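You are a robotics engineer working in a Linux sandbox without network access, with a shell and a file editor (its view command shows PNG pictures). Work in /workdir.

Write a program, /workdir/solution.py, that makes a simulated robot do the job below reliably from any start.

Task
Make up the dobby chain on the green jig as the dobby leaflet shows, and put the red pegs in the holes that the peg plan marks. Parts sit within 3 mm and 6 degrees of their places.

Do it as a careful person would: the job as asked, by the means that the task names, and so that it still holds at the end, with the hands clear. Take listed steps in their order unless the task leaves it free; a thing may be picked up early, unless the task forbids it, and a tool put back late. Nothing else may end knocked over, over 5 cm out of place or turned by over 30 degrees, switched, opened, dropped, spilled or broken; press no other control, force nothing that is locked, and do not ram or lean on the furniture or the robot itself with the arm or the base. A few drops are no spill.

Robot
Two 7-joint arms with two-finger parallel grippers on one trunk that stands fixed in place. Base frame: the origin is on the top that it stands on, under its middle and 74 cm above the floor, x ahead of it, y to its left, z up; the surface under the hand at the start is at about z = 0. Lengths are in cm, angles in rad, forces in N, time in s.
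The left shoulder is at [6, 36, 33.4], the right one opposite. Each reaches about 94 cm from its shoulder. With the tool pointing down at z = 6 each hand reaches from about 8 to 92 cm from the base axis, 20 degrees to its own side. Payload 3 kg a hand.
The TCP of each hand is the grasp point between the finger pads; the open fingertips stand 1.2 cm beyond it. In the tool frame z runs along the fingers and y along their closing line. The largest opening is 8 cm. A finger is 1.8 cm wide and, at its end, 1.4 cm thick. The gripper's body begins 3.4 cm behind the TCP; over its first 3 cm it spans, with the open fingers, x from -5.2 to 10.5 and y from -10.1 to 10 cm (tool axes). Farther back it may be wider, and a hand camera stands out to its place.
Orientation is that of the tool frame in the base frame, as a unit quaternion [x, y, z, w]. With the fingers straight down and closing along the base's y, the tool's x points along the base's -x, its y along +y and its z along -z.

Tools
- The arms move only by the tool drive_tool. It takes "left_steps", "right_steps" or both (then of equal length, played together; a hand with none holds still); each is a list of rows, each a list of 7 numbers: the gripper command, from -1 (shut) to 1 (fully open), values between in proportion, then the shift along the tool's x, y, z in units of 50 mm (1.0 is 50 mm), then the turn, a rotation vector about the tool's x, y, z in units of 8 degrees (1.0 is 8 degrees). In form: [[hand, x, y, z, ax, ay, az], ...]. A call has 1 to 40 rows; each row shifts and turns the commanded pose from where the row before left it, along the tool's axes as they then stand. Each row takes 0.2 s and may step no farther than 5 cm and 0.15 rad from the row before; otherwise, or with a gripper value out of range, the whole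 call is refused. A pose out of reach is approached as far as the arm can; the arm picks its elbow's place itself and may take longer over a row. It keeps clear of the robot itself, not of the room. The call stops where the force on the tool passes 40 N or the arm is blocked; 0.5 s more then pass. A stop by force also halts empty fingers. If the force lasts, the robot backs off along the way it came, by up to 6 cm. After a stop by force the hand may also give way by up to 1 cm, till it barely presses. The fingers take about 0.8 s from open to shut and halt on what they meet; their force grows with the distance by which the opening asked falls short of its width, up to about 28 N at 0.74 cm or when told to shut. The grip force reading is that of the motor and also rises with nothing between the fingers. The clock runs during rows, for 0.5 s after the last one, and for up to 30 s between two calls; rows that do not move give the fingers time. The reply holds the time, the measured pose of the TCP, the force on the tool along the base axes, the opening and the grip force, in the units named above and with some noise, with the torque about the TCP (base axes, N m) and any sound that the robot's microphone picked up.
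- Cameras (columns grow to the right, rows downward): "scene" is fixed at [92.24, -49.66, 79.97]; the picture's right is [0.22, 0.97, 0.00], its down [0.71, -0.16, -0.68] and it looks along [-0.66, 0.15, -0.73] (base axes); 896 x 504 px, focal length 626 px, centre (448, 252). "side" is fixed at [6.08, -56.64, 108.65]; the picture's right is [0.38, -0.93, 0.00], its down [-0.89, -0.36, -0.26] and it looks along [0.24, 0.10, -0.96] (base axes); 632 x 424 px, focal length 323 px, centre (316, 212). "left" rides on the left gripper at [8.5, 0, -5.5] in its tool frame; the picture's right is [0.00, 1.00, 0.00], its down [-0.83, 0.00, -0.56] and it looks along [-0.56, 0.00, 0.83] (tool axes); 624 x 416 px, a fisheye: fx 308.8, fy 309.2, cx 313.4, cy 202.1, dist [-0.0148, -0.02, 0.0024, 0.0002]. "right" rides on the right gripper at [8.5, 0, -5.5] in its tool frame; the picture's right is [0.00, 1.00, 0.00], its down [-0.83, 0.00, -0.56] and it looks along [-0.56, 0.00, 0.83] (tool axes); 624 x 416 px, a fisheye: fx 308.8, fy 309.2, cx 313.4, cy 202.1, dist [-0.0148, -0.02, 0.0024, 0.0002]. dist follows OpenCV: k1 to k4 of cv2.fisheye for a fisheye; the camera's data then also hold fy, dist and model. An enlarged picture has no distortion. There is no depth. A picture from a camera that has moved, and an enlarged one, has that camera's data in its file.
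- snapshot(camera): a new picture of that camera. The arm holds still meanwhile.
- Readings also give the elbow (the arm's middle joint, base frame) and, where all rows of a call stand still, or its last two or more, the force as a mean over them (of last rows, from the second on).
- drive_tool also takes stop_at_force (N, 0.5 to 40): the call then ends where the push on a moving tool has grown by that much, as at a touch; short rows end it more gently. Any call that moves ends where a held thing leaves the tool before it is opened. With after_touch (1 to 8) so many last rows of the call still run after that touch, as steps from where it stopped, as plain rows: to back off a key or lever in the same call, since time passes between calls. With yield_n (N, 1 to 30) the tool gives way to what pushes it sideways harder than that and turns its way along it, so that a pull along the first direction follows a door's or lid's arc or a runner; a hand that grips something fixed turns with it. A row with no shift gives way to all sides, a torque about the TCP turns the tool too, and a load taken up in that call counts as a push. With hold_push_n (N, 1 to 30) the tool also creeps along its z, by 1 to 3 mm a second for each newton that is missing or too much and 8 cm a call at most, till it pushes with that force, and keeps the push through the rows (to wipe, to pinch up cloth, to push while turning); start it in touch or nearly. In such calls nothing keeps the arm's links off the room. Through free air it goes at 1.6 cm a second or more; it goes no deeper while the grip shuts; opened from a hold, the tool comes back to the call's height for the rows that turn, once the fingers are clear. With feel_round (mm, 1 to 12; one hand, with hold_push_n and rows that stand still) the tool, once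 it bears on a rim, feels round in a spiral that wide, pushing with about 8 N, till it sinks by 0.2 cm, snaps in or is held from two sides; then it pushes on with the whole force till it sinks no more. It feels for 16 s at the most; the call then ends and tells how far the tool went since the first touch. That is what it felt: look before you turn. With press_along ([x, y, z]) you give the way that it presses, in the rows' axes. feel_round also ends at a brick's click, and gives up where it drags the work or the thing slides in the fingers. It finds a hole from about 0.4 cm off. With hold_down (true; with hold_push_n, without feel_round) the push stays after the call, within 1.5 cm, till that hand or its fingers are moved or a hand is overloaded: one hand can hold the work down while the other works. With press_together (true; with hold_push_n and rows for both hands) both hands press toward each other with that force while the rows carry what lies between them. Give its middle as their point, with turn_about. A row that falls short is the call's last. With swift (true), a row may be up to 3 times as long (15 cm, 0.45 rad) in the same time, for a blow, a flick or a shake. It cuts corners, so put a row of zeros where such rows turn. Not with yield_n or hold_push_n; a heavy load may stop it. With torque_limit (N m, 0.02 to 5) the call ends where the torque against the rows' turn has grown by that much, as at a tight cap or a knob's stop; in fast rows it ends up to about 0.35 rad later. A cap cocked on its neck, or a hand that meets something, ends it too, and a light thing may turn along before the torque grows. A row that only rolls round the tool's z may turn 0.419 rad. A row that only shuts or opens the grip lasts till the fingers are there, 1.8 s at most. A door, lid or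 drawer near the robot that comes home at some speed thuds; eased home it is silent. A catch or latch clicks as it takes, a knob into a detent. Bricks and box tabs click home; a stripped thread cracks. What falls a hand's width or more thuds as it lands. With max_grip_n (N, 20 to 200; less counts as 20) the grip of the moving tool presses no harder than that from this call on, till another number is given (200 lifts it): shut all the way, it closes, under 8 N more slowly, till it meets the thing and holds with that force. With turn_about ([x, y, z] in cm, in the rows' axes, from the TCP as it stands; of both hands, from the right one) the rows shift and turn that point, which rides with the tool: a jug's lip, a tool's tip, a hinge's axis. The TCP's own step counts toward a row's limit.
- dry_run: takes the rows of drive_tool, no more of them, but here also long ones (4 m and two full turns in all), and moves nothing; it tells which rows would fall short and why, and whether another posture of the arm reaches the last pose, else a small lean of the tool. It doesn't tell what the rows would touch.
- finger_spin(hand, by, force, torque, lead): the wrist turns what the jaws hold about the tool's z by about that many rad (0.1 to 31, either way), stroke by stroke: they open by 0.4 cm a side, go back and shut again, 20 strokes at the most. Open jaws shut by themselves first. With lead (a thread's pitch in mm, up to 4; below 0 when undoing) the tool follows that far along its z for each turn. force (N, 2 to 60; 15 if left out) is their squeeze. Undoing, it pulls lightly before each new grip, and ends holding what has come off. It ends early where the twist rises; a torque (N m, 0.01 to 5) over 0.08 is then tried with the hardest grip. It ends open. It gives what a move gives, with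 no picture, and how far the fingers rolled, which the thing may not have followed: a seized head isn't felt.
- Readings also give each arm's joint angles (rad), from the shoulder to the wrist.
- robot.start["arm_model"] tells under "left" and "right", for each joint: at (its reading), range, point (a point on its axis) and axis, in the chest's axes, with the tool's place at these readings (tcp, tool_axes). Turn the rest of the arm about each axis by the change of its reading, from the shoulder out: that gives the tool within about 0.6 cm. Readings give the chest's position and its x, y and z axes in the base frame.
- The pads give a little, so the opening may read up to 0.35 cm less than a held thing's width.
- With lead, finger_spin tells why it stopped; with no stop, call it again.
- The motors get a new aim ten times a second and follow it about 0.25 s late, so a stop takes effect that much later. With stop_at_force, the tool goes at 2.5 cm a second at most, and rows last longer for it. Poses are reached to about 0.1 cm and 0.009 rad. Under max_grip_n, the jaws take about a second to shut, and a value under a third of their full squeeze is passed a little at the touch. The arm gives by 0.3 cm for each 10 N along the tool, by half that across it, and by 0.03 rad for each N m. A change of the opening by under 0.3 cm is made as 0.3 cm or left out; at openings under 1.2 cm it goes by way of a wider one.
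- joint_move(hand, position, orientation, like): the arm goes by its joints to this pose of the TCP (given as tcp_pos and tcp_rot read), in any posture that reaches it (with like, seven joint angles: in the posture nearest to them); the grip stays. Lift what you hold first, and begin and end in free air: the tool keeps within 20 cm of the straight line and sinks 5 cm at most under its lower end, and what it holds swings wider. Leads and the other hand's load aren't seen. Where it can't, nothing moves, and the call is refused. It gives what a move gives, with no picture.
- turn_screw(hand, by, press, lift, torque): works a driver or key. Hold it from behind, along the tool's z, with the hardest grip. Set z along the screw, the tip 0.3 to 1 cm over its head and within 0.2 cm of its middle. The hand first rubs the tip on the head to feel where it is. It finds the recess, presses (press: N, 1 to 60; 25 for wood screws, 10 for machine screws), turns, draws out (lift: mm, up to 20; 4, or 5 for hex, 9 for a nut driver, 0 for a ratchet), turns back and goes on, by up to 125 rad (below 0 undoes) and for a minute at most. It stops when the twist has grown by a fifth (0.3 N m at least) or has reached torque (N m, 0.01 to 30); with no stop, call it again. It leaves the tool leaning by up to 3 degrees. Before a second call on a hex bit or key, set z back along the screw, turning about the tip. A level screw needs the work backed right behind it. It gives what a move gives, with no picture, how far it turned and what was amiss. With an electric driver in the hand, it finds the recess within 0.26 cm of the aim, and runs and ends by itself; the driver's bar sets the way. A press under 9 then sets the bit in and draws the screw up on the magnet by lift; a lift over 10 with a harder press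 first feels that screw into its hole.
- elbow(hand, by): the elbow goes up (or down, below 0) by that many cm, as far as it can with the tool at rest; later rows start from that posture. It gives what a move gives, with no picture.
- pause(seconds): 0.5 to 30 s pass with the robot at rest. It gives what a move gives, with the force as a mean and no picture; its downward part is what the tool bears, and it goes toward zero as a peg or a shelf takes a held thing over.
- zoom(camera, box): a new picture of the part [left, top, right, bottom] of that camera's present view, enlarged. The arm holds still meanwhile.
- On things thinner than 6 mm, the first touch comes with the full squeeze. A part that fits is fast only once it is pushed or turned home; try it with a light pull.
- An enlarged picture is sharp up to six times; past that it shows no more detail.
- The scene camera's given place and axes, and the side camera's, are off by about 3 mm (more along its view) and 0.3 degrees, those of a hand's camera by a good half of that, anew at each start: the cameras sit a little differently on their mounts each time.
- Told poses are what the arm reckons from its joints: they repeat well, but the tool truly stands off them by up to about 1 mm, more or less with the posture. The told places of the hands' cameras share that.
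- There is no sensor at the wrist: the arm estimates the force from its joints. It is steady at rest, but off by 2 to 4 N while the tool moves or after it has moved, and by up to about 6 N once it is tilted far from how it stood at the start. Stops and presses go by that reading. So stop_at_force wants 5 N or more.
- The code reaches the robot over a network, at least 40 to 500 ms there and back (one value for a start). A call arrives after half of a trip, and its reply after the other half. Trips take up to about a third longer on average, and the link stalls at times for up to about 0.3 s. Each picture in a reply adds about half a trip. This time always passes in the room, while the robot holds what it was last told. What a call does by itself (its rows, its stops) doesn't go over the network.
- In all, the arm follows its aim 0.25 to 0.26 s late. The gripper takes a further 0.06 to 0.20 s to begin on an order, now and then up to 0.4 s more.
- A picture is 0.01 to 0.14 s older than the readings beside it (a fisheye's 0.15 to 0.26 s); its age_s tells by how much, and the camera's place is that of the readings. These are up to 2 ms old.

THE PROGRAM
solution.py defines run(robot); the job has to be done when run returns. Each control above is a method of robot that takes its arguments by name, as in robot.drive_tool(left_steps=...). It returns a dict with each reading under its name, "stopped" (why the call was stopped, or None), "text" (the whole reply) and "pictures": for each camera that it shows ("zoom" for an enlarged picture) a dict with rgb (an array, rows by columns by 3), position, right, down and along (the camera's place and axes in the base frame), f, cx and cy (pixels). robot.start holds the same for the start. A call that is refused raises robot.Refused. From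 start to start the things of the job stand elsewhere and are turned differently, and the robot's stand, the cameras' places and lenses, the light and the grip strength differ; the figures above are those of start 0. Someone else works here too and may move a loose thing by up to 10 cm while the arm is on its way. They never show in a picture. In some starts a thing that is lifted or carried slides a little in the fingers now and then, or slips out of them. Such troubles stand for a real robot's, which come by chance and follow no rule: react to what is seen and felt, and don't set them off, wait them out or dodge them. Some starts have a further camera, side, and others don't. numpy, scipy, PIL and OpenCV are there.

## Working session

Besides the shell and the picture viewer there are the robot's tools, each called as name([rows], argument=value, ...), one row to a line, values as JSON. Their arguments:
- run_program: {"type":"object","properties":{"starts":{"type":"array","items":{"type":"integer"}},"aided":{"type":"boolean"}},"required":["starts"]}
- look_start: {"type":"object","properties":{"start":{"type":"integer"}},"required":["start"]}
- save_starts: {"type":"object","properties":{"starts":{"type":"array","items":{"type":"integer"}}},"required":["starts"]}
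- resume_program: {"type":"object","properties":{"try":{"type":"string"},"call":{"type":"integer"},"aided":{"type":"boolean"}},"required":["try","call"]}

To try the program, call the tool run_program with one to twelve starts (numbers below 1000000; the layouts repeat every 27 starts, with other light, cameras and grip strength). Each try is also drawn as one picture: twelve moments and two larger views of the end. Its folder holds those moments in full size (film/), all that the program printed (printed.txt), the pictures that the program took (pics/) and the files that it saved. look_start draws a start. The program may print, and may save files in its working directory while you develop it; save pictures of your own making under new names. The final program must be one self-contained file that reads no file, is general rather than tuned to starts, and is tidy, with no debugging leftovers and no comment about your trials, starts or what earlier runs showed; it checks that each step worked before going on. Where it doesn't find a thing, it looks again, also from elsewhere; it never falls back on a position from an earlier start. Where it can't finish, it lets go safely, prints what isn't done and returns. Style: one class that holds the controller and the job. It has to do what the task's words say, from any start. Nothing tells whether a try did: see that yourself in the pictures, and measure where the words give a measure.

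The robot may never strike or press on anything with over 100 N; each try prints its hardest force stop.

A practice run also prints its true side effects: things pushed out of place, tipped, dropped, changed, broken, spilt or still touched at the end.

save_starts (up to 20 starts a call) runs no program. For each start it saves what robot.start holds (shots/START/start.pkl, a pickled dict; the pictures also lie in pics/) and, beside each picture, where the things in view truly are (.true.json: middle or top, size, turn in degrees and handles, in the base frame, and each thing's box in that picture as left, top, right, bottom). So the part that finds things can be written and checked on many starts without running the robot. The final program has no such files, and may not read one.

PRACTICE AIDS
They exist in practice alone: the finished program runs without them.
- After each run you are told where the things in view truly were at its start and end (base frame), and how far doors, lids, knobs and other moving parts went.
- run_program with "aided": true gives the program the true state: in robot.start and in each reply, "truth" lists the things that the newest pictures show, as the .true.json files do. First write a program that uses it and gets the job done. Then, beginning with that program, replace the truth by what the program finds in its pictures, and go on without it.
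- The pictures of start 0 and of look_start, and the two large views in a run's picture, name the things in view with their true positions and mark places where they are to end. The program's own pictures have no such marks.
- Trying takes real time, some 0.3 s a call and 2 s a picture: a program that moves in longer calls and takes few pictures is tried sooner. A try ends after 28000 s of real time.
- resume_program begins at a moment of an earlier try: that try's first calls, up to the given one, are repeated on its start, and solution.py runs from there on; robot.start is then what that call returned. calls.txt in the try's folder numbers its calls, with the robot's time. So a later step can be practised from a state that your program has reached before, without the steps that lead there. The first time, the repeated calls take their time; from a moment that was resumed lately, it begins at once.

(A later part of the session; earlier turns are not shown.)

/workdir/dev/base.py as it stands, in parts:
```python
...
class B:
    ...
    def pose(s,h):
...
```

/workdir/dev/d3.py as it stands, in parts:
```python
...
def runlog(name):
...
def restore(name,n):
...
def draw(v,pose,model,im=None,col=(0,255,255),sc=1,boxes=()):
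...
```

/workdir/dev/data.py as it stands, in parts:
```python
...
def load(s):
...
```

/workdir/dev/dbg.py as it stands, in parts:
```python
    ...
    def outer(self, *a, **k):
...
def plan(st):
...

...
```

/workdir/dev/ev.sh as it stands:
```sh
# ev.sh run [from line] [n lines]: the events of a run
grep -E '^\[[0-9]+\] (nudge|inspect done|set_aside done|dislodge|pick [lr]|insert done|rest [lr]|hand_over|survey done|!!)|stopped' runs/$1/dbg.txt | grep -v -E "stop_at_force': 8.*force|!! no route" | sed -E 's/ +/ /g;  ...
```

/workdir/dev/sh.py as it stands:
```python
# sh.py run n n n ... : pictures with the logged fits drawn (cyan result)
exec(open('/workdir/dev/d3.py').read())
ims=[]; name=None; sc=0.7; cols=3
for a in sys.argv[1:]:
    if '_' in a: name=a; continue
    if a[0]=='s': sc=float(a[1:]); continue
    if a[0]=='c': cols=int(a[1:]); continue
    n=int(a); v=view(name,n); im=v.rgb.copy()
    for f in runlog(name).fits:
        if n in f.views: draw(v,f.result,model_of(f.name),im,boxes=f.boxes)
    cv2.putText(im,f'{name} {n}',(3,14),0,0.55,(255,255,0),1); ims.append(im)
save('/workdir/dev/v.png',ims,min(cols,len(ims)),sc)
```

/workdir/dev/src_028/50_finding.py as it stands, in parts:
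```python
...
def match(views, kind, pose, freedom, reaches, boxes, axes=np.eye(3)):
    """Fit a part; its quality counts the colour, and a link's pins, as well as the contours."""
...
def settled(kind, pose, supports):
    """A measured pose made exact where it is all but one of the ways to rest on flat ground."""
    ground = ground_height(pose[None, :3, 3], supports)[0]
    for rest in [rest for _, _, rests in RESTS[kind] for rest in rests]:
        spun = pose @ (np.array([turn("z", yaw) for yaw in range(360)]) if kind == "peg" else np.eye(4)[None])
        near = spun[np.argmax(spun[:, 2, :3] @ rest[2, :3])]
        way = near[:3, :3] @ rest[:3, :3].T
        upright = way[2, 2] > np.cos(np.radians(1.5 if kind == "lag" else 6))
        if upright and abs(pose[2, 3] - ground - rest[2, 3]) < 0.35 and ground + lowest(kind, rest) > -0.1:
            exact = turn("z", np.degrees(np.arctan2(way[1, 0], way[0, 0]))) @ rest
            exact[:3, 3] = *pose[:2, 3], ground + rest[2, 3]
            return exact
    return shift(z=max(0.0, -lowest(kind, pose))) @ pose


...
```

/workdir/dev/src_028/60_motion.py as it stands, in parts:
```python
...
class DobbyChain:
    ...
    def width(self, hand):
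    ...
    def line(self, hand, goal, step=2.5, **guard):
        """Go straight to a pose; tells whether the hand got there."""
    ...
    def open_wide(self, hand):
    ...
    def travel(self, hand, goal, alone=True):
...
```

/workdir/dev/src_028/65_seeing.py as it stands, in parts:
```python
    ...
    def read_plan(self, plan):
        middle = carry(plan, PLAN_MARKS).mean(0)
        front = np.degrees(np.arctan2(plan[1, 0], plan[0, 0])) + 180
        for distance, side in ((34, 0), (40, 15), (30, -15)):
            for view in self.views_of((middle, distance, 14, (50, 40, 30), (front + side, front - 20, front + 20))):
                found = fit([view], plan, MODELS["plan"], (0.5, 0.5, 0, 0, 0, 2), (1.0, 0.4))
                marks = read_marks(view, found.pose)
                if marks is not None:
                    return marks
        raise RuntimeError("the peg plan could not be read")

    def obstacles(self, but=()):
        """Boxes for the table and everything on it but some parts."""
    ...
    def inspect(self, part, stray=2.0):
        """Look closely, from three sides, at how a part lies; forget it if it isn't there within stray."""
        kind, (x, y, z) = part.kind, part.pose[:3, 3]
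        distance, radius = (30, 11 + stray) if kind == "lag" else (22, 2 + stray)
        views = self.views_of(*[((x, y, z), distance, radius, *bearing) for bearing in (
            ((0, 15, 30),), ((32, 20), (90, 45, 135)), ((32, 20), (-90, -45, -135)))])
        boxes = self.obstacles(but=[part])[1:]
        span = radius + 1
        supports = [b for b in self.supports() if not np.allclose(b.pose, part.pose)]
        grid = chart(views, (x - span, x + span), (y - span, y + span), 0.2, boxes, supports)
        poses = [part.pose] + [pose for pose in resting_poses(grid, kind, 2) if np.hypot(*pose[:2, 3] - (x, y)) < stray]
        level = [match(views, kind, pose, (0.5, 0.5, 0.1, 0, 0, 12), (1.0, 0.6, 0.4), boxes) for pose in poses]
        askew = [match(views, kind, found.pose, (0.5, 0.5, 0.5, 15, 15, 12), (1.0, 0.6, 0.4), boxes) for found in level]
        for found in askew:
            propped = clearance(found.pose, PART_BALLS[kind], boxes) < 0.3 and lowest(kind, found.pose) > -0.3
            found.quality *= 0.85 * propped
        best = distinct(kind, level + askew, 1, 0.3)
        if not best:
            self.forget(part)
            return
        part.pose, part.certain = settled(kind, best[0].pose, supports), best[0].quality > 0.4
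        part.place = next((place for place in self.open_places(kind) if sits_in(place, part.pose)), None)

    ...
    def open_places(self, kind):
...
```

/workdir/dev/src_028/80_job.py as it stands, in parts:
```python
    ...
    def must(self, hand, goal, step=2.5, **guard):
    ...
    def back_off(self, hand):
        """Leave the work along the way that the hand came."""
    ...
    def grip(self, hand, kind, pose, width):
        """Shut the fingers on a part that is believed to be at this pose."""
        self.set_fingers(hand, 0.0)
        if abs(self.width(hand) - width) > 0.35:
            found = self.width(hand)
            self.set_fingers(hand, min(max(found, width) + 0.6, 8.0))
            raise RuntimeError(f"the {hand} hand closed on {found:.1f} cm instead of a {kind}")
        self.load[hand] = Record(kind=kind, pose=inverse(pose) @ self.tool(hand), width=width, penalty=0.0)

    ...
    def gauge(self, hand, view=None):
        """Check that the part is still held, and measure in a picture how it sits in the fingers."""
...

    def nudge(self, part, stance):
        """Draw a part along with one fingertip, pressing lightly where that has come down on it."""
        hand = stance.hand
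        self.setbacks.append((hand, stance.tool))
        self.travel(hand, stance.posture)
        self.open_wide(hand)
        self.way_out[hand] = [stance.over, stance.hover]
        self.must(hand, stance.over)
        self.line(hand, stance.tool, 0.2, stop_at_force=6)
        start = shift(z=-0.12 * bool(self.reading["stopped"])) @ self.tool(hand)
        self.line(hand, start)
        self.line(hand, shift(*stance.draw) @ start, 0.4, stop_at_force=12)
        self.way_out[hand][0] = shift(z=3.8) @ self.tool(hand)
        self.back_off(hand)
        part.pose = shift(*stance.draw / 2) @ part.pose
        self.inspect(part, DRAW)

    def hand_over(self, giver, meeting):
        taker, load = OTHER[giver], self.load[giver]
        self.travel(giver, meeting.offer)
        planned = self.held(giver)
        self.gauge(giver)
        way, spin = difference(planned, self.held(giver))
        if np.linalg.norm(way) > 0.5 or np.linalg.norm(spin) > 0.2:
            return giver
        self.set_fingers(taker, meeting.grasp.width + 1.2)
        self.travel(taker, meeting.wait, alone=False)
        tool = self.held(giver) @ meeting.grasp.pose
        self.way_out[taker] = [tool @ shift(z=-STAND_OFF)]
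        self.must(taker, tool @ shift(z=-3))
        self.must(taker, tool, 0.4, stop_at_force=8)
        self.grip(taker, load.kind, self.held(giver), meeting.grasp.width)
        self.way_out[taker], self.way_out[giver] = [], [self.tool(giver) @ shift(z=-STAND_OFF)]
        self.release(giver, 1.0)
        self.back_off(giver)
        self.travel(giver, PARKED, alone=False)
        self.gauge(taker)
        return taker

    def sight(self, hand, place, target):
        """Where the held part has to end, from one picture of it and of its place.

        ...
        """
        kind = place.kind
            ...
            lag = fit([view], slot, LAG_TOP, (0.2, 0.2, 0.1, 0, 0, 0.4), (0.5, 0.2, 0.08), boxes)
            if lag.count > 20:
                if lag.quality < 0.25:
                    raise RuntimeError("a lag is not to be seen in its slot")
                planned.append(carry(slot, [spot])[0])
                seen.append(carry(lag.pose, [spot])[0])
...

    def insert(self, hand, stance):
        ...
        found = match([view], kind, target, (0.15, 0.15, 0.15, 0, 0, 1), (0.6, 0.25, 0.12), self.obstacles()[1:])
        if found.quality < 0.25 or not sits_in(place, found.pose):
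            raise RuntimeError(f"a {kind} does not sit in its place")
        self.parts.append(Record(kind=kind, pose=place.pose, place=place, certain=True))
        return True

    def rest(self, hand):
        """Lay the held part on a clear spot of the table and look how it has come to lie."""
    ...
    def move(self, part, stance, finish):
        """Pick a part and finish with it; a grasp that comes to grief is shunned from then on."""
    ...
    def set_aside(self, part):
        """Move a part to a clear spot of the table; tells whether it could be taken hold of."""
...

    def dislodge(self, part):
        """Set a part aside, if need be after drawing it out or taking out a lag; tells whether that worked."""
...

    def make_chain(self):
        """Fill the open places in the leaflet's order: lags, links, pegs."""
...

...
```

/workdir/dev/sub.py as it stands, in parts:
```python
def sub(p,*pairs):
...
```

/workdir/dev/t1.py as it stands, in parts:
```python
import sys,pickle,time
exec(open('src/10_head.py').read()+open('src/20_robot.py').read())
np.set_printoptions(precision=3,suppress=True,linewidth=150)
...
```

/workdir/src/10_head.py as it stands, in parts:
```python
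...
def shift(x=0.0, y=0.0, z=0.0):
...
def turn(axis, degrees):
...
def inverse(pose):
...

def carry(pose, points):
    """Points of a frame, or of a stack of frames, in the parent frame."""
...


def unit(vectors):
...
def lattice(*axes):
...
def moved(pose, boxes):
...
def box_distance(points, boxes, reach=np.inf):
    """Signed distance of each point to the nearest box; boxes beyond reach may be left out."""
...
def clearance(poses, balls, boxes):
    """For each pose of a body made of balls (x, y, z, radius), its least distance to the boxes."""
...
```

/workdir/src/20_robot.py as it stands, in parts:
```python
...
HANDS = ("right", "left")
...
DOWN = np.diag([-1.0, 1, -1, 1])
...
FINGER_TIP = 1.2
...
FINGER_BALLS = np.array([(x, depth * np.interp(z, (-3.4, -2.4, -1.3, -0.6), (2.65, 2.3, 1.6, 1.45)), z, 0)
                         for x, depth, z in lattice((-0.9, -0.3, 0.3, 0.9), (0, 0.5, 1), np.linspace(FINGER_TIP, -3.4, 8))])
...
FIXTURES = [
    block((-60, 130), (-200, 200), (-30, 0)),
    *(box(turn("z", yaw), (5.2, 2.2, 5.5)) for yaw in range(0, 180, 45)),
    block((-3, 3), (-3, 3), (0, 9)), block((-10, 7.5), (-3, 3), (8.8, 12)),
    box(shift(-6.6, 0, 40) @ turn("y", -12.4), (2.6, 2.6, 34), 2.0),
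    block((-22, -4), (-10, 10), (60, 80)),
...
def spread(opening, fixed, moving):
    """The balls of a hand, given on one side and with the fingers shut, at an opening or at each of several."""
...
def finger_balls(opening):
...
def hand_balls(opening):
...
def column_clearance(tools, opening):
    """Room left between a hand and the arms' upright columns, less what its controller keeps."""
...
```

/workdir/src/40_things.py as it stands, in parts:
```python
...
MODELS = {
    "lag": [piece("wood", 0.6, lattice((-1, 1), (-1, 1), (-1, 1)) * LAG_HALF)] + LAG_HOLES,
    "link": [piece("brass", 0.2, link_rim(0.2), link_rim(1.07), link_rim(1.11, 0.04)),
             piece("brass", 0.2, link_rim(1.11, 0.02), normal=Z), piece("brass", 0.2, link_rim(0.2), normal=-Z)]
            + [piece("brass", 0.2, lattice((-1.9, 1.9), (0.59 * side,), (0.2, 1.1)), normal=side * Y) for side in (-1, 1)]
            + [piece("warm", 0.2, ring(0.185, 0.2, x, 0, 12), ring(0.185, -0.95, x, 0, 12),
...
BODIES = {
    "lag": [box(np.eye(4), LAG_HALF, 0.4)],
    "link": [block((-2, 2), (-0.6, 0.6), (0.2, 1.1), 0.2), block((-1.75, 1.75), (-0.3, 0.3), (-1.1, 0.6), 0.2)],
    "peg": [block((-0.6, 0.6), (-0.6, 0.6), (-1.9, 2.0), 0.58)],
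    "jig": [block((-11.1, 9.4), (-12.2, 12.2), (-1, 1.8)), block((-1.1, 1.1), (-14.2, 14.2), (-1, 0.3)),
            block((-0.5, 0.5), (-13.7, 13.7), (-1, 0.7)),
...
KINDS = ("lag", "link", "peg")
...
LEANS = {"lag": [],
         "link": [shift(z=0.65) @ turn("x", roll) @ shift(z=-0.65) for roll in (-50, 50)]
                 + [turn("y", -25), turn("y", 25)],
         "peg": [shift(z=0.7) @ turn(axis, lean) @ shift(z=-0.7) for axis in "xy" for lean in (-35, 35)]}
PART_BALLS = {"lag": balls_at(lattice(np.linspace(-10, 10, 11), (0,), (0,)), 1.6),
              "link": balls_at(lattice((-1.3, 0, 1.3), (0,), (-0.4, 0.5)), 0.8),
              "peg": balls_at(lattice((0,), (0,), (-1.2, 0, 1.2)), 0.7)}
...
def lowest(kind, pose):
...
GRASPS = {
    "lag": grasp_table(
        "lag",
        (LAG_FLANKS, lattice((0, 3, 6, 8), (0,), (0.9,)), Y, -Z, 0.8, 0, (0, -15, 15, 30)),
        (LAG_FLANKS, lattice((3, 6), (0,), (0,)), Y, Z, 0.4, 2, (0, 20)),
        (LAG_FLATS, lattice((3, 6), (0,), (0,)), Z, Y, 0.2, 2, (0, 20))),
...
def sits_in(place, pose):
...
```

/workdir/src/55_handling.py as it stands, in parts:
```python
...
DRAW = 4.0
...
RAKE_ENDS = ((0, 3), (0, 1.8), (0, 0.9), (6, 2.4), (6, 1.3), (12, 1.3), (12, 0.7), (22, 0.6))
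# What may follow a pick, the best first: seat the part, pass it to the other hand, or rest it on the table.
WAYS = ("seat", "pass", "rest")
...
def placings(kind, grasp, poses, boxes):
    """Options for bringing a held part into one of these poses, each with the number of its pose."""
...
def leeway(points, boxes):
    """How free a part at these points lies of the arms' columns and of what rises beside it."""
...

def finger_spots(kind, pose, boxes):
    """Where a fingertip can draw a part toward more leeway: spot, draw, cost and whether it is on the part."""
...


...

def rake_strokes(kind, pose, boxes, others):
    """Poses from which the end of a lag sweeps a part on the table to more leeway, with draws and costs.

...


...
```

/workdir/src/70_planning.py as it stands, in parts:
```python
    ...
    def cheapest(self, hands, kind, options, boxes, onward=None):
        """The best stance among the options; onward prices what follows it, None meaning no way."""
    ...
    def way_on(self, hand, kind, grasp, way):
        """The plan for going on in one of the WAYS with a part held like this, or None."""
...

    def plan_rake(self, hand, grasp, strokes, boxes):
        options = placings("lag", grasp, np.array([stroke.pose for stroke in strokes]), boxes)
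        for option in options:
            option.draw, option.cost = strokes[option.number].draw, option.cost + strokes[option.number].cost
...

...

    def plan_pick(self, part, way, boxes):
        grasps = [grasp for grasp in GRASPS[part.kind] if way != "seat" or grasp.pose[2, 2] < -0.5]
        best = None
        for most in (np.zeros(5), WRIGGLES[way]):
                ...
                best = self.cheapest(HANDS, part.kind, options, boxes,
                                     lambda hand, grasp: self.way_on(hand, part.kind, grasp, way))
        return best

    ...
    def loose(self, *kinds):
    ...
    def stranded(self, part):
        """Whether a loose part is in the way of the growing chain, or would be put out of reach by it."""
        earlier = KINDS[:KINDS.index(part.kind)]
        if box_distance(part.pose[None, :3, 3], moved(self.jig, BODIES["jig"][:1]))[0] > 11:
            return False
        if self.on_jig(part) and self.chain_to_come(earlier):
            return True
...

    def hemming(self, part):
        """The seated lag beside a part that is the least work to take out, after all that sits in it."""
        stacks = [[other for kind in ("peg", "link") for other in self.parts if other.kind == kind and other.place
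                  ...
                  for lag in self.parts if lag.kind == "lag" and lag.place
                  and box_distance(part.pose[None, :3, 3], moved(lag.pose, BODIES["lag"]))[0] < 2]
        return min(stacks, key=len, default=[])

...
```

```bash
cd /workdir && dev/ev.sh 028_start39 1 200 170 | grep -v -E 'insert done True|pick [lr]' | sed -n 1,60p | grep -n -E 'nudge|dislodge|set_aside|!!' | head -30; cat dev/n1.py
```

```text
11:[189] dislodge peg [32.98 16.14 2.1] z[0. 0. 1.] yaw0.0
15:[221] set_aside done True
16:[221] dislodge done True
17:[378] !! refused joint_move it found no way there; nothing moved [0.63 0.09 0.09 2.65 -0.04 0.39 0.77] [-0.37 0.11 0.89 2.38 1.7 -0.38 -0.43]
18:[379] !! refused joint_move it found no way there; nothing moved [0.13 0.1 0.49 2.52 0.83 0.01 0.17] [-0.37 0.11 0.89 2.38 1.7 -0.38 -0.43]
19:[464] !! pick the left hand closed on 0.0 cm instead of a link
22:[523] dislodge link [4.95 -23.03 1.1] z[0. 0. 1.] yaw16.8
23:[523] set_aside done False
24:[523] nudge left draw [-3.76 1.37 0.] cost -4.2 tool [3.58 -21.95 1.72] z[-0.15 -0.41 -0.9] yaw70.0
26:[543] nudge done [4.09 -21.39 0.59] z[-0.26 0.97 0.] yaw-164.9
30:[574] set_aside done True
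31:[574] dislodge done True
33:[615] dislodge link [8.98 -26.61 1.1] z[0. 0. -1.] yaw126.5
34:[615] set_aside done False
35:[615] dislodge done False
38:[670] dislodge link [8.94 -26.66 1.11] z[0. 0. -1.] yaw126.5
39:[670] set_aside done False
40:[670] dislodge done False
43:[723] dislodge link [8.94 -26.63 1.1] z[0. 0. -1.] yaw126.5
44:[723] set_aside done False
45:[723] dislodge done False
48:[780] dislodge link [8.9 -26.57 1.1] z[0. 0. -1.] yaw126.5
49:[780] set_aside done False
50:[780] dislodge done False
53:[837] dislodge link [8.94 -26.62 1.1] z[0. 0. -1.] yaw126.5
54:[837] set_aside done False
55:[837] dislodge done False
58:[897] dislodge link [8.95 -26.62 1.1] z[0. 0. -1.] yaw126.5
59:[897] set_aside done False
60:[897] dislodge done False
# nudge plans for logged states
exec(open('/workdir/dev/d3.py').read())
for a in sys.argv[1:]:
    name,n=a.split(':'); c=restore(name,int(n))
    for part in c.loose(*KINDS):
        if np.hypot(part.pose[0,3]-6,part.pose[1,3]+36)>14: continue
        boxes=c.obstacles(but=[part]); t=time.time(); O=nudge_options(part.kind,part.pose,boxes); t1=time.time()-t
        st=c.cheapest(HANDS,part.kind,O,boxes)
        print(a,part.kind,part.pose[:3,3],part.pose[2,:3],len(O),f'{t1:.1f}s {time.time()-t:.1f}s')
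        if st:
            F=carry(st.tool,[(0,4.7,1),(0,-4.7,1)]); f=F[np.argmin(np.linalg.norm(F-part.pose[:3,3],axis=1))]
            print('   ',st.hand,'finger',f,'draw',st.draw,f'cost {st.cost:.1f} price {st.price:.1f}','z',st.tool[:3,2],'y',st.tool[:3,1])
```

```bash
cd /workdir && cat > dev/c2.py <<'EOF'
exec(open('/workdir/dev/d3.py').read())
np.set_printoptions(precision=2,suppress=True,linewidth=200)
c=restore('028_start39',428)
print(c.jig)
for p in c.loose('peg'): print(carry(inverse(c.jig),[p.pose[:3,3]])[0],p.pose[:3,2]@c.jig[:3,:3])
EOF
python3 dev/c2.py; grep -n 'peg' runs/028_start39/dbg.txt | grep -E '36\.|37\.' | head -5; ls shots | head -40
```

```text
[[ 1.   -0.    0.   33.39]
 [ 0.    1.    0.    1.99]
 [ 0.    0.    1.    0.  ]
 [ 0.    0.    0.    1.  ]]
[ -6.62 -14.49   0.6 ] [-0.04 -1.    0.  ]
[-15.29 -14.9    1.8 ] [0. 0. 1.]
[ 15.06 -25.68   1.8 ] [0. 0. 1.]
[  3.43 -12.86   0.6 ] [ 1.   -0.02  0.  ]
[ 11.46 -15.6    1.8 ] [0. 0. 1.]
[11.51 -3.49  1.8 ] [0. 0. 1.]
[ -6.9 -47.7   1.8] [0. 0. 1.]
[10.82 -7.08  1.8 ] [0. 0. 1.]
[-14.7    5.55   0.6 ] [-1.   -0.04  0.  ]
[  7.86 -44.04   1.8 ] [0. 0. 1.]
114:[171] inspect peg [ 36.73 -11.01   0.6 ] z[ 1. -0.  0.] yaw-0.2
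139:      peg [ 36.86 -10.86   0.6 ] z[ 1.   -0.01  0.  ] yaw-0.8 
609:      peg [ 36.86 -10.86   0.6 ] z[ 1.   -0.01  0.  ] yaw-0.8 
799:      peg [ 36.86 -10.86   0.6 ] z[ 1.   -0.01  0.  ] yaw-0.8 
856:      peg [ 36.86 -10.86   0.6 ] z[ 1.   -0.01  0.  ] yaw-0.8 
0
1
10
11
12
13
14
15
16
17
18
19
2
20
21
22
23
24
25
26
27
28
29
3
4
5
6
7
8
9
```

```bash
cd /workdir && python3 - <<'EOF'
exec(open('dev/sub.py').read())
s=open('src/55_handling.py').read()
a=s.index('def finger_spots'); b=s.index('def rake_strokes')
new='''def wall_headings(pose, boxes):
    """The directions, in degrees, of the long walls beside a part."""
    walls = [b for b in boxes[1:] if b.half.max() > 5 and box_distance(pose[None, :3, 3], [b])[0] < 2.5]
    return {round(yaw_of(b.pose) + side) for b in walls for side in (0, 90, 180, 270)}


def finger_spots(kind, pose, boxes):
    """Where a fingertip can draw a part toward more leeway, from behind it or from on top of it.

    A part soon slips off the finger, unless a wall guides it.
    """
    radius, guided = PART_BALLS[kind][0, 3], wall_headings(pose, boxes)
    spine = carry(pose, np.linspace(*PART_BALLS[kind][[0, -1], :3], 13))
    for heading in {*range(0, 360, 20), *guided}:
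        frame = shift(*pose[:2, 3], lowest(kind, pose)) @ turn("z", heading)
        along, across, _ = carry(inverse(frame), spine).T
        spots = [((x, y, 0.75), X / 2, DRAW) for x, y in zip(along[::3], across[::3])
                 if not (kind == "link" and pose[2, 2] < -0.5)]
        for side in np.linspace(across.min() - 1.2, across.max() + 1.2, 13):
            reach = (radius + 1.25) ** 2 - (across - side) ** 2
            backs = np.where(reach > 0, along - np.sqrt(np.abs(reach)), np.inf)
            normal = unit(np.array([along[backs.argmin()] - backs.min(), across[backs.argmin()] - side, 0]))
            spots.append(((backs.min(), side, 0.25), normal[0] * unit(normal + X) / (1 + abs(side) / 2), DRAW))
            if heading in guided and normal[0] > 0.9:
                spots += [((backs.min(), side, 0.25), X * (1 - 0.2 * normal[1] ** 2), n * DRAW) for n in (2, 3)]
        for spot, slide, length in spots:
            room = leeway(carry(frame, np.outer(np.linspace(0, length, 5), slide) + 0.4 * Z), boxes)
            if room[1:].min() > room[0] - 0.06 * (length - DRAW) and room[-1] > room[0] + 0.15:
                yield Record(point=carry(frame, [spot])[0], heading=heading, draw=length * frame[:3, 0],
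                             on_top=spot[2] > 0.5, cost=2 * (room[0] - room[-1]) + 0.6 * (length - DRAW))


def nudge_options(kind, pose, boxes):
    """Tool poses that set one fingertip of the open hand behind a part or on it, each with its draw."""
    yaw, pitch, side = lattice(range(0, 360, 10), (0, -14, -26, 15, 30, 44), (-1, 1)).T
    attitudes = np.array([turn("z", a) @ DOWN @ turn("y", b) for a, b in zip(yaw, pitch)])
    edges = np.c_[-0.8 * np.sign(pitch), 4.7 * side, np.full(len(side), FINGER_TIP)]
    middles = edges * (0, 1, 0.4)
    depths = carry(attitudes, finger_balls(8.0)[:, :3])[..., 2].min(1)
    balls, options = hand_balls(8.0), []
    for spot in sorted(finger_spots(kind, pose, boxes), key=lambda spot: spot.cost):
        tools = turn("z", spot.heading) @ attitudes
        tools[:, :2, 3] = spot.point[:2] - np.einsum("nij,nj->ni", tools[:, :2, :3], edges if spot.on_top else middles)
        tools[:, 2, 3] = spot.point[2] - depths
        for share in np.linspace(0, 1, round(np.linalg.norm(spot.draw) / 2) + 1):
            others = boxes + moved(pose, BODIES[kind] if share == 0 and not spot.on_top else [])
            tools = tools[column_clearance(shift(*share * spot.draw) @ tools, 8.0) > 0]
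            if len(tools):
                tools = tools[clearance(shift(*share * spot.draw) @ tools, balls, others) > 0.05]
        options += [Record(tool=tool, grasp=Record(pose=inverse(pose) @ tool, penalty=0.0), opening=8.0, draw=spot.draw,
                           cost=spot.cost + 3 * (1 + tool[2, 2]) - 0.5 * abs(unit(spot.draw) @ tool[:3, 1]))
                    for tool in tools]
        if len(options) > 150:
            break
    return options


'''
open('src/55_handling.py','w').write(s[:a]+new+s[b:])
sub('10_head.py','''def carry(pose, points):''','''def yaw_of(pose):
    return np.degrees(np.arctan2(pose[1, 0], pose[0, 0]))


def carry(pose, points):''')
sub('65_seeing.py','np.degrees(np.arctan2(plan[1, 0], plan[0, 0])) + 180','yaw_of(plan) + 180')
sub('50_finding.py','turn("z", np.degrees(np.arctan2(way[1, 0], way[0, 0])))','turn("z", yaw_of(way))')
EOF
cat > dev/n1.py <<'EOF'
# nudge plans for logged states
exec(open('/workdir/dev/d3.py').read())
np.set_printoptions(precision=2,suppress=True,linewidth=200)
for a in sys.argv[1:]:
    name,n=a.split(':'); c=restore(name,int(n))
    for part in c.loose(*KINDS):
        if leeway(part.pose[None,:3,3]*(1,1,0)+(0,0,.4),c.obstacles(but=c.parts)[1:])[0]>1.5: continue
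        boxes=c.obstacles(but=[part]); t=time.time(); O=nudge_options(part.kind,part.pose,boxes); t1=time.time()-t
        st=c.cheapest(HANDS,part.kind,O,boxes)
        print(a,part.kind,part.pose[:3,3],part.pose[2,:3],len(O),f'{t1:.1f}s {time.time()-t:.1f}s')
        if st:
            F=carry(st.tool,[(0,4.7,1),(0,-4.7,1)]); f=F[np.argmin(np.linalg.norm(F-part.pose[:3,3],axis=1))]
            print('   ',st.hand,'finger',f,'draw',st.draw,f'cost {st.cost:.1f} price {st.price:.1f}','z',st.tool[:3,2],'y',st.tool[:3,1])
EOF
python3 dev/n1.py 028_start30:874 028_start39:428 028_start39:523 028_start35:1026
```

```text
028_start30:874 peg [ 34.31 -15.63   0.6 ] [-1.  0.  0.] 4 12.4s 12.5s
    left finger [ 31.23 -16.27   0.45] draw [ 8.   -0.28  0.  ] cost -0.0 price 0.4 z [ 0.  0. -1.] y [ 1.   -0.03  0.  ]
028_start39:428 link [  4.95 -23.03   1.1 ] [0. 0. 1.] 156 0.8s 0.9s
    left finger [  6.45 -23.34   1.16] draw [0.69 3.94 0.  ] cost -4.0 price -3.7 z [ 0.08 -0.23 -0.97] y [0.94 0.34 0.  ]
028_start39:428 link [ 10.46 -23.85   1.1 ] [0. 0. 1.] 154 0.7s 0.8s
    left finger [  8.11 -24.46   0.82] draw [3.06 2.57 0.  ] cost -4.5 price -3.7 z [ 0.08 -0.43 -0.9 ] y [0.98 0.17 0.  ]
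028_start39:428 link [ 16.82 -29.23   1.1 ] [0. 0. 1.] 139 1.0s 1.1s
    left finger [ 17.39 -29.22   1.16] draw [3.06 2.57 0.  ] cost -4.2 price -3.7 z [-0.24  0.   -0.97] y [-0. -1.  0.]
028_start39:428 peg [ 36.86 -10.86   0.6 ] [-1.  0.  0.] 0 32.0s 32.0s
028_start39:523 link [  4.95 -23.03   1.1 ] [0. 0. 1.] 151 1.1s 1.3s
    left finger [  6.45 -23.34   1.16] draw [0.69 3.94 0.  ] cost -4.0 price -3.7 z [ 0.08 -0.23 -0.97] y [0.94 0.34 0.  ]
028_start39:523 link [  8.98 -26.61   1.1 ] [ 0.  0. -1.] 0 0.4s 0.4s
028_start39:523 peg [ 36.86 -10.86   0.6 ] [-1.  0.  0.] 0 32.6s 32.6s
028_start35:1026 peg [ 16.   -30.81   0.6 ] [-1.  0.  0.] 0 0.6s 0.6s
```

```bash
cd /workdir && ls -d runs/*start12 runs/*start39 runs/*start3 runs/*start30 2>/dev/null; for r in $(ls -d runs/*start12); do tail -3 $r/printed.txt | cut -c1-200; grep -n -E 'next_pick done.*\[ ?3[67]\.[0-9]+ +-1[01]\.' $r/dbg.txt | cut -c1-250; done; python3 - <<'EOF'
import json,glob
for f in glob.glob('/workdir/shots/12/pics/*.true.json'):
    d=json.load(open(f)); d=d if isinstance(d,list) else d.get('things',d)
    for t in d:
        c=t.get('centre') or t.get('middle')
        if c and abs(c[0]-36.8)<2 and abs(c[1]+11)<2: print(f,t)
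EOF
```

```text
runs/019_start12
runs/019_start3
runs/022_start3
runs/028_start30
runs/028_start39
Setback: no way was found to take hold of a link.
Not done, still to be placed: 3 link(s), 10 peg(s)
calls 941 time 1433.5 cpu 307 stops [(341, 'stopped (right hand): the held thing left the tool'), (462, 'stopped in row 3 (left hand): the held thing left ')] feels 0
/workdir/shots/12/pics/000_side.true.json {'name': 'dobby peg', 'centre': [36.8, -10.9, 0.6], 'size': [1.2, 1.2, 3.6], 'yaw': 89.0, 'tilt': 90, 'foot_top_z': [-0.1, 1.3], 'box': [330, 151, 338, 165]}
/workdir/shots/12/pics/000_scene.true.json {'name': 'dobby peg', 'centre': [36.8, -10.9, 0.6], 'size': [1.2, 1.2, 3.6], 'yaw': 89.0, 'tilt': 90, 'foot_top_z': [-0.1, 1.3]}
/workdir/shots/12/pics/000_right.true.json {'name': 'dobby peg', 'centre': [36.8, -10.9, 0.6], 'size': [1.2, 1.2, 3.6], 'yaw': 89.0, 'tilt': 90, 'foot_top_z': [-0.1, 1.3], 'box': [481, -62, 514, -26]}
/workdir/shots/12/pics/000_left.true.json {'name': 'dobby peg', 'centre': [36.8, -10.9, 0.6], 'size': [1.2, 1.2, 3.6], 'yaw': 89.0, 'tilt': 90, 'foot_top_z': [-0.1, 1.3]}
```

```bash
cd /workdir && sed -n 112,130p runs/028_start39/dbg.txt | cut -c1-160; python3 - <<'EOF'
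exec(open('/workdir/dev/d3.py').read())
print([n for n in runlog('028_start39').views if 171<=n<=185])
EOF
tail -3 runs/022_start3/printed.txt | cut -c1-200
```

```text
[169]     joint left 0  [ 27.41 -15.8   13.48] w 7.99 F [-0.1  0.4 -0.5] t 339.8 
[171] inspect done 0.8s [ 26.81 -12.52   0.6 ] z[-0.04 -1.    0.  ] yaw-92.4 sure  | err [ 0.01 -0.02  0.  ] tyaw -2.0 ttilt 90
[171] inspect peg [ 36.73 -11.01   0.6 ] z[ 1. -0.  0.] yaw-0.2
[172]     joint left 0  [ 40.69 -10.96  13.3 ] w 7.99 F [-1.2 -1.3 -1.2] t 344.3 
[175]     joint left 0  [37.49 -7.82 13.46] w 7.99 F [ 1.  -0.4  1.1] t 348.3 
[178]     joint left 0  [ 37.44 -14.2   13.44] w 7.99 F [-0.3 -0.7 -1.3] t 352.4 
[180] inspect done 0.9s [ 36.86 -10.86   0.6 ] z[ 1.   -0.01  0.  ] yaw-0.8 sure  | err [0.06 0.04 0.  ] tyaw 89.0 ttilt 90
[180] inspect peg [18.51  7.33  0.6 ] z[-1.   -0.03  0.  ] yaw-178.5
[181]     joint left 0  [22.41  7.35 13.31] w 7.99 F [-2.2 -1.8 -1.5] t 357.9 
[184]     joint left 0  [22.46 11.63 12.49] w 7.99 F [ 0.5 -1.2  0.3] t 362.3 
[187]     joint left 0  [19.27  4.1  13.46] w 7.99 F [-1.  -0.1 -1.5] t 367.3 
[189] inspect done 1.0s [18.67  7.5   0.6 ] z[-1.   -0.04  0.  ] yaw-177.7 sure  
[189] survey done 54.2s 
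      lag [35.17 39.44  0.9 ] z[0. 0. 1.] yaw177.0 
      lag [32.19 20.84  0.9 ] z[0. 0. 1.] yaw177.0 
      lag [33.94 32.15  0.9 ] z[0. 0. 1.] yaw4.7 
      lag [33.4  26.54  0.9 ] z[0. 0. 1.] yaw2.0 
      link [ 32.51 -42.06   1.1 ] z[0. 0. 1.] yaw73.4 
      link [  4.95 -23.03   1.1 ] z[0. 0. 1.] yaw16.8 
[171, 174, 177, 180, 183]
260 6 0.0
```

```bash
cd /workdir && python3 dev/sh.py 028_start39 174 177 180 s0.7 c3
```

```text
(no output)
```

View /workdir/dev/v.png

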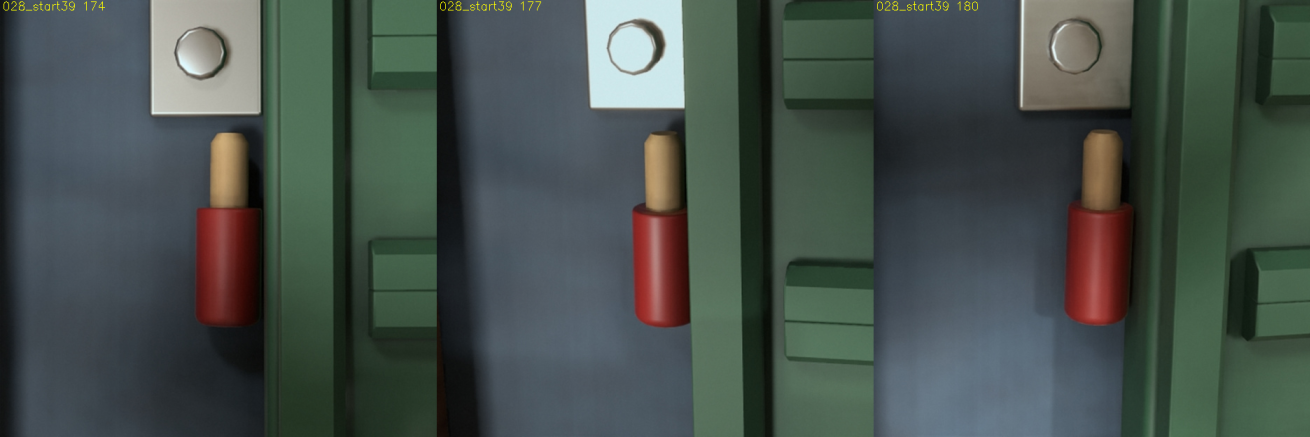

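```bash
cd /workdir && python3 - <<'EOF'
exec(open('dev/sub.py').read())
s=open('src/55_handling.py').read()
a=s.index('def finger_spots'); b=s.index('def rake_strokes')
new='''def finger_spots(kind, pose, boxes, on_top):
    """Where a fingertip can draw a part toward more leeway, from behind it or from on top of it.

    A part soon slips off the finger, unless a wall guides it.
    """
    radius, guided = PART_BALLS[kind][0, 3], wall_headings(pose, boxes)
    spine = carry(pose, np.linspace(*PART_BALLS[kind][[0, -1], :3], 13))
    for heading in {*range(0, 360, 20), *guided}:
        frame = shift(*pose[:2, 3], lowest(kind, pose)) @ turn("z", heading)
        along, across, _ = carry(inverse(frame), spine).T
        spots = []
        for x, y in zip(along[::3], across[::3]) if on_top else ():
            spots += [((x, y, 0.75), 0.5 * X, DRAW)] + [((x, y + side, 0.75), 0.75 * X, n * DRAW) for n in (2, 3)
                                                         for side in (-0.45, 0, 0.45) if heading in guided]
        for side in () if on_top else np.linspace(across.min() - 1.2, across.max() + 1.2, 13):
            reach = (radius + 1.25) ** 2 - (across - side) ** 2
            backs = np.where(reach > 0, along - np.sqrt(np.abs(reach)), np.inf)
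            normal = unit(np.array([along[backs.argmin()] - backs.min(), across[backs.argmin()] - side, 0]))
            spots.append(((backs.min(), side, 0.25), normal[0] * unit(normal + X) / (1 + abs(side) / 2), DRAW))
            spots += [((backs.min(), side, 0.25), X * (1 - 0.2 * normal[1] ** 2), n * DRAW) for n in (2, 3)
                      if heading in guided and normal[0] > 0.9]
        for spot, slide, length in spots:
            room = leeway(carry(frame, np.outer(np.linspace(0, length, 5), slide) + 0.4 * Z), boxes)
            if room[1:].min() > room[0] - 0.06 * (length - DRAW) and room[-1] > room[0] + 0.15:
                yield Record(point=carry(frame, [spot])[0], heading=heading, draw=length * frame[:3, 0],
                             cost=2 * (room[0] - room[-1]) + 0.6 * (length - DRAW))


def nudge_options(kind, pose, boxes, on_top):
    """Tool poses that set one fingertip of the open hand behind a part or on it, each with its draw."""
    yaw, pitch, side = lattice(range(0, 360, 10), (0, -14, -26, 15, 30, 44), (-1, 1)).T
    attitudes = np.array([turn("z", a) @ DOWN @ turn("y", b) for a, b in zip(yaw, pitch)])
    touches = np.c_[-0.8 * np.sign(pitch) * on_top, 4.7 * side, np.full(len(side), FINGER_TIP if on_top else 0.5)]
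    tips = spread(8.0, np.zeros((0, 4)), FINGER_BALLS[FINGER_BALLS[:, 2] == FINGER_TIP])
    depths, options = carry(attitudes, tips[:, :3])[..., 2].min(1), []
    for spot in sorted(finger_spots(kind, pose, boxes, on_top), key=lambda spot: spot.cost):
        tools = turn("z", spot.heading) @ attitudes
        tools[:, :2, 3] = spot.point[:2] - np.einsum("nij,nj->ni", tools[:, :2, :3], touches)
        tools[:, 2, 3] = spot.point[2] - depths
        shares = np.linspace(0, 1, round(np.linalg.norm(spot.draw) / 2) + 1)
        for balls, share in product((tips, hand_balls(8.0)), shares):
            others = boxes + moved(pose, [] if share or on_top else BODIES[kind])
            if len(tools):
                there = shift(*share * spot.draw) @ tools
                tools = tools[(column_clearance(there, 8.0) > 0) & (clearance(there, balls, others) > 0.05)]
        options += [Record(tool=tool, grasp=Record(pose=inverse(pose) @ tool, penalty=0.0), opening=8.0, draw=spot.draw,
                           cost=spot.cost + 3 * (1 + tool[2, 2]) - 0.5 * abs(unit(spot.draw) @ tool[:3, 1]))
                    for tool in tools]
        if len(options) > 150:
            break
    return options


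'''
open('src/55_handling.py','w').write(s[:a]+new+s[b:])

sub('70_planning.py','''    def plan_rake(self, hand, grasp, strokes, boxes):
        options = placings("lag", grasp, np.array([stroke.pose for stroke in strokes]), boxes)
''','''    def plan_rake(self, hand, grasp, part, strokes):
        boxes = self.obstacles(but=[part] + self.loose("lag"))
        options = placings("lag", grasp, np.array([stroke.pose for stroke in strokes]), boxes)
''','''    def plan_pick(self, part, way, boxes):
        grasps = [grasp for grasp in GRASPS[part.kind] if way != "seat" or grasp.pose[2, 2] < -0.5]
''','''    def plan_pick(self, part, way, boxes, onward=None):
        """How to take a part so as to go on in one of the WAYS, or with whatever onward prices."""
        grasps = [grasp for grasp in GRASPS[part.kind] if way != "seat" or grasp.pose[2, 2] < -0.5]
''','''                                     lambda hand, grasp: self.way_on(hand, part.kind, grasp, way))''',
'''                                     onward or (lambda hand, grasp: self.way_on(hand, part.kind, grasp, way)))''',
'''        earlier = KINDS[:KINDS.index(part.kind)]
        if box_distance(part.pose[None, :3, 3], moved(self.jig, BODIES["jig"][:1]))[0] > 11:
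            return False
''','''        earlier, middle = KINDS[:KINDS.index(part.kind)], part.pose[None, :3, 3]
        if (box_distance(middle, moved(self.jig, BODIES["jig"][:1]))[0] > 11
                and leeway(middle * (1, 1, 0) + 0.4 * Z, FIXTURES + self.low)[0] > 3):
            return False
''','''        """Whether a loose part is in the way of the growing chain, or would be put out of reach by it."""''',
'''        """Whether a loose part is in the way of the growing chain, or is or would be put out of reach."""''',
'''    def hemming(self, part):
        """The seated lag beside a part that is the least work to take out, after all that sits in it."""''',
'''    def lightest_stack(self, part, within):
        """The seated lag so near to a part that is the least work to take out, after all that sits in it."""''',
'''moved(lag.pose, BODIES["lag"]))[0] < 2]''','''moved(lag.pose, BODIES["lag"]))[0] < within]''')

s=open('src/80_job.py').read()
a=s.index('    def nudge(self'); b=s.index('    def hand_over')
s=s[:a]+'''    def push(self, part, stance):
        """Draw a part along with a fingertip or the held lag, pressing lightly where that has come down on it."""
        hand = stance.hand
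        self.travel(hand, stance.posture)
        if self.load[hand]:
            self.gauge(hand)
        else:
            self.open_wide(hand)
        self.way_out[hand] = [stance.over, stance.hover]
        self.must(hand, stance.over, 1.5, stop_at_force=10)
        self.line(hand, stance.tool, 0.2, stop_at_force=6)
        start = shift(z=-0.12 * bool(self.reading["stopped"])) @ self.tool(hand)
        self.line(hand, start)
        self.line(hand, shift(*stance.draw) @ start, 0.4, stop_at_force=12)
        self.way_out[hand][0] = shift(z=3.8) @ self.tool(hand)
        self.back_off(hand)
        part.pose, part.certain = shift(*0.6 * stance.draw) @ part.pose, False
        if self.load[hand]:
            self.rest(hand)
        self.inspect(part, 2 + 0.55 * np.linalg.norm(stance.draw))

'''+s[b:]
a=s.index('    def dislodge(self'); b=s.index('    def make_chain')
s=s[:a]+'''    def nudge(self, part, on_top):
        """Draw a part out with a fingertip; tells whether there was a way to."""
        boxes = self.obstacles(but=[part])
        stance = self.cheapest(HANDS, part.kind, nudge_options(part.kind, part.pose, boxes, on_top), boxes)
        if stance:
            self.setbacks.append((stance.hand, stance.tool))
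            self.push(part, stance)
        return stance is not None

    def take_out(self, part, within):
        """Take a lag near a part out of the chain again; tells whether that was done."""
        stack = self.lightest_stack(part, within)
        return bool(stack) and all(self.set_aside(other) for other in stack)

    def rake(self, part):
        """Sweep a part out with the end of a lag, or first free a lag for that; tells whether either was done."""
        def onward(hand, grasp):
            return self.plan_rake(hand, grasp, part, strokes)

        def sweep_out(hand):
            stance = onward(hand, self.load[hand])
            if not stance:
                raise RuntimeError("the lag is held in a way that won't do for raking")
            self.push(part, stance)

        small = [other for other in self.loose("link", "peg") if other is not part]
        strokes = rake_strokes(part.kind, part.pose, self.obstacles(but=self.loose(*KINDS)),
                               [b for other in small for b in moved(other.pose, BODIES[other.kind])])
        if part.kind == "lag" or not strokes or not any(onward(*pair) for pair in product(HANDS, RAKE_GRASPS)):
            return False
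        for lag in self.loose("lag"):
            stance = self.plan_pick(lag, "rest", self.obstacles(but=[lag]), onward)
            if stance:
                self.move(lag, stance, sweep_out)
                return True
        return not self.loose("lag") and self.take_out(part, np.inf)

    def dislodge(self, part):
        """Set a part aside, if need be after making it reachable; tells whether that worked."""
        for _ in range(7):
            if not any(other is part for other in self.parts):
                raise RuntimeError(f"a {part.kind} got out of sight")
            if self.set_aside(part):
                return True
            if not (self.nudge(part, False) or self.rake(part) or self.nudge(part, True) or self.take_out(part, 2)):
                break
        return False

'''+s[b:]
open('src/80_job.py','w').write(s)
sub('55_handling.py','''# What may follow a pick''','''RAKE_GRASPS = [grasp for grasp in GRASPS["lag"] if grasp.pose[2, 2] < -0.9 and abs(grasp.pose[0, 3]) > 5]
# What may follow a pick''')
EOF
cat > dev/n1.py <<'EOF'
# nudge and rake plans for logged states
exec(open('/workdir/dev/d3.py').read())
np.set_printoptions(precision=2,suppress=True,linewidth=200)
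for a in sys.argv[1:]:
    name,n=a.split(':'); c=restore(name,int(n))
    def push(part,st):
        F=carry(st.tool,[(0,4.7,1),(0,-4.7,1)]); f=F[np.argmin(np.linalg.norm(F-part.pose[:3,3],axis=1))]
        print('      ',st.hand,'finger',f,'draw',st.draw,f'cost {st.cost:.1f} price {st.price:.1f}','z',st.tool[:3,2],'y',st.tool[:3,1])
    c.push=push
    c.move=lambda lag,st,fin: print('       pick lag',lag.pose[:3,3],st.hand,st.grasp.pose[:3,3],st.grasp.pitch,f'price {st.price:.1f}')
    c.take_out=lambda p,w: print('       take out',[o.kind for o in c.lightest_stack(p,w)]) or True
    for part in c.loose(*KINDS):
        if leeway(part.pose[None,:3,3]*(1,1,0)+(0,0,.4),c.obstacles(but=c.parts)[1:])[0]>1.5: continue
        print(a,part.kind,part.pose[:3,3],part.pose[2,:3])
        for nm,f in (('behind',lambda:c.nudge(part,False)),('rake',lambda:c.rake(part)),('top',lambda:c.nudge(part,True))):
            t=time.time(); r=f(); print('   ',nm,r,f'{time.time()-t:.1f}s',flush=True)
EOF
python3 dev/n1.py 028_start30:874 028_start39:150 028_start39:200 028_start39:615 028_start35:1026
```

```text
028_start30:874 peg [ 34.31 -15.63   0.6 ] [-1.  0.  0.]
       left finger [ 31.23 -16.27   0.45] draw [ 8.   -0.28  0.  ] cost -0.0 price 0.4 z [ 0.  0. -1.] y [ 1.   -0.03  0.  ]
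    behind True 2.0s
    rake False 0.4s
       left finger [ 33.14 -16.33   0.95] draw [-8.  0.  0.] cost 1.2 price 1.6 z [ 0.  0. -1.] y [ 1. -0.  0.]
    top True 1.4sTraceback (most recent call last):
  File "/workdir/dev/n1.py", line 5, in <module>
    name,n=a.split(':'); c=restore(name,int(n))
                           ~~~~~~~^^^^^^^^^^^^^
  File "<string>", line 21, in restore
IndexError: list index out of range
```

```bash
cd /workdir && python3 dev/n1.py 028_start39:200 028_start39:615 028_start35:1026
```

```text
028_start39:200 link [  4.95 -23.03   1.1 ] [0. 0. 1.]
       left finger [  8.1  -23.59   0.66] draw [-3.76  1.37  0.  ] cost -3.5 price -2.9 z [ 0.04 -0.24 -0.97] y [0.98 0.17 0.  ]
    behind True 1.6s
       pick lag [35.17 39.44  0.9 ] left [0.08 0.   1.49] 15 price 1.6
    rake True 2.1s
       left finger [  6.45 -23.34   1.16] draw [0.69 3.94 0.  ] cost -4.0 price -3.7 z [ 0.08 -0.23 -0.97] y [0.94 0.34 0.  ]
    top True 0.6s
028_start39:200 link [ 10.46 -23.85   1.1 ] [0. 0. 1.]
       left finger [ 12.9  -26.39   0.87] draw [-2.    3.46  0.  ] cost -2.7 price -1.2 z [-0.   -0.5  -0.87] y [-1.  0.  0.]
    behind True 1.3s
       pick lag [35.17 39.44  0.9 ] left [0.08 0.   1.49] 15 price 1.3
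    rake True 2.0s
       left finger [  9.73 -23.59   1.16] draw [2.   3.46 0.  ] cost -4.2 price -3.9 z [ 0.04 -0.24 -0.97] y [0.98 0.17 0.  ]
    top True 0.5s
028_start39:200 link [ 16.82 -29.23   1.1 ] [0. 0. 1.]
       left finger [ 17.05 -31.23   0.87] draw [0.69 3.94 0.  ] cost -3.7 price -3.0 z [-0.49  0.09 -0.87] y [0.17 0.98 0.  ]
    behind True 1.2s
       pick lag [35.17 39.44  0.9 ] left [3.08 0.   1.49] 15 price 1.3
    rake True 2.9s
       left finger [ 17.39 -29.22   1.16] draw [3.06 2.57 0.  ] cost -4.2 price -3.7 z [-0.24  0.   -0.97] y [-0. -1.  0.]
    top True 0.7s
028_start39:200 peg [32.98 16.14  2.1 ] [0. 0. 1.]
       left finger [34.91 15.74  0.96] draw [-3.76  1.37  0.  ] cost -7.2 price -6.5 z [-0.   -0.24 -0.97] y [ 1. -0.  0.]
    behind True 0.7s
    rake False 0.9s
       left finger [32.98 16.14  1.25] draw [-3.76  1.37  0.  ] cost -5.3 price -4.5 z [ 0.  0. -1.] y [ 1. -0.  0.]
    top True 0.5s
028_start39:200 peg [ 36.86 -10.86   0.6 ] [-1.  0.  0.]
    behind False 1.4s
    rake False 0.6s
       left finger [ 38.06 -11.6    1.16] draw [ 3.06 -2.57  0.  ] cost -4.2 price -4.1 z [-0.   -0.24 -0.97] y [ 1. -0.  0.]
    top True 1.0s
028_start39:615 link [  8.98 -26.61   1.1 ] [ 0.  0. -1.]
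    behind False 0.7s
       take out ['link', 'link', 'lag']
    rake True 1.5s
    top False 0.3s
028_start39:615 peg [ 36.86 -10.86   0.6 ] [-1.  0.  0.]
    behind False 1.6s
    rake False 0.7s
    top False 1.1s
028_start35:1026 peg [ 16.   -30.81   0.6 ] [-1.  0.  0.]
    behind False 0.7s
       take out ['peg', 'peg', 'link', 'link', 'lag']
    rake True 1.9s
    top False 0.2s
```

```bash
cd /workdir && python3 - <<'EOF'
exec(open('dev/sub.py').read())
sub('80_job.py','if abs(self.width(hand) - width) > 0.35:','if not -0.25 < self.width(hand) - width < 0.35:',
'''            if lag.count > 20:
                if lag.quality < 0.25:
                    raise RuntimeError("a lag is not to be seen in its slot")
''','''            if lag.count > 40 and lag.quality < 0.2:
                raise RuntimeError("a lag is not to be seen in its slot")
            if lag.count > 20 and lag.quality > 0.35:
''','''        if found.quality < 0.25 or not sits_in(place, found.pose):
            raise RuntimeError(f"a {kind} does not sit in its place")
        self.parts.append(Record(kind=kind, pose=place.pose, place=place, certain=True))
        return True
''','''        sure = found.quality > 0.32 and sits_in(place, found.pose)
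        part = Record(kind=kind, pose=place.pose, place=place if sure else None, certain=sure)
        self.parts.append(part)
        if not sure:
            self.inspect(part, 3.0)
        if not part.place:
            raise RuntimeError(f"a {kind} does not sit in its place")
        return True
''')
sub('65_seeing.py','''        askew = [match(views, kind, found.pose, (0.5, 0.5, 0.5, 15, 15, 12), (1.0, 0.6, 0.4), boxes) for found in level]
        for found in askew:
''','''        level.sort(key=lambda found: -found.quality)
        poses = [found.pose for found in level] + [found.pose @ lean for found in level[:2] for lean in LEANS[kind]]
        askew = [match(views, kind, pose, (0.5, 0.5, 0.5, 15, 15, 12), (1.0, 0.6, 0.4), boxes) for pose in poses]
        for found in level + askew:
            sunk = box_distance(carry(found.pose, np.vstack([part.corners for part in MODELS[kind]])), boxes).min() < -0.5
            if sunk and not any(sits_in(place, found.pose) for place in self.open_places(kind)):
                found.quality *= 0.75
        for found in askew:
''')
EOF
cat dev/q3.py; grep -n -E "fit (link|peg) q0\.[0-3]" runs/028_start*/dbg.txt | wc -l
```

```text
exec(open('/workdir/dev/d3.py').read())
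name='028_start27'
c=restore(name,640); views=[view(name,n) for n in (620,623,626)]
part=[p for p in c.parts if p.kind=='link' and not p.place][0]
boxes=c.obstacles(but=[part])[1:]
seat=c.open_places('link')[0].pose
def show(tag,f): print(tag,round(f.quality,2),f.count,f.pose[:3,3].round(2),f.pose[:3,2].round(2),'pins',round(pin_evidence(views,f.pose,boxes),1),round(pin_evidence(views,f.pose@LINK_FLIP,boxes),1),'clear',clearance(f.pose,PART_BALLS['link'],boxes).round(2))
show('seat',match(views,'link',seat,(0.15,0.15,0.15,0,0,1),(0.6,0.25,0.12),boxes))
p0=shift(28.79,-43.22,3.58)@turn('z',-6)
lv=match(views,'link',p0,(0.5,0.5,0.1,0,0,12),(1,.6,.4),boxes); show('level',lv)
for r in (0,-35,35,-70,70,-105,105):
    f=match(views,'link',lv.pose@shift(z=0.65)@turn('x',r)@shift(z=-0.65),(0.5,0.5,0.5,15,15,12),(1,.6,.4),boxes); show(r,f)
509
```

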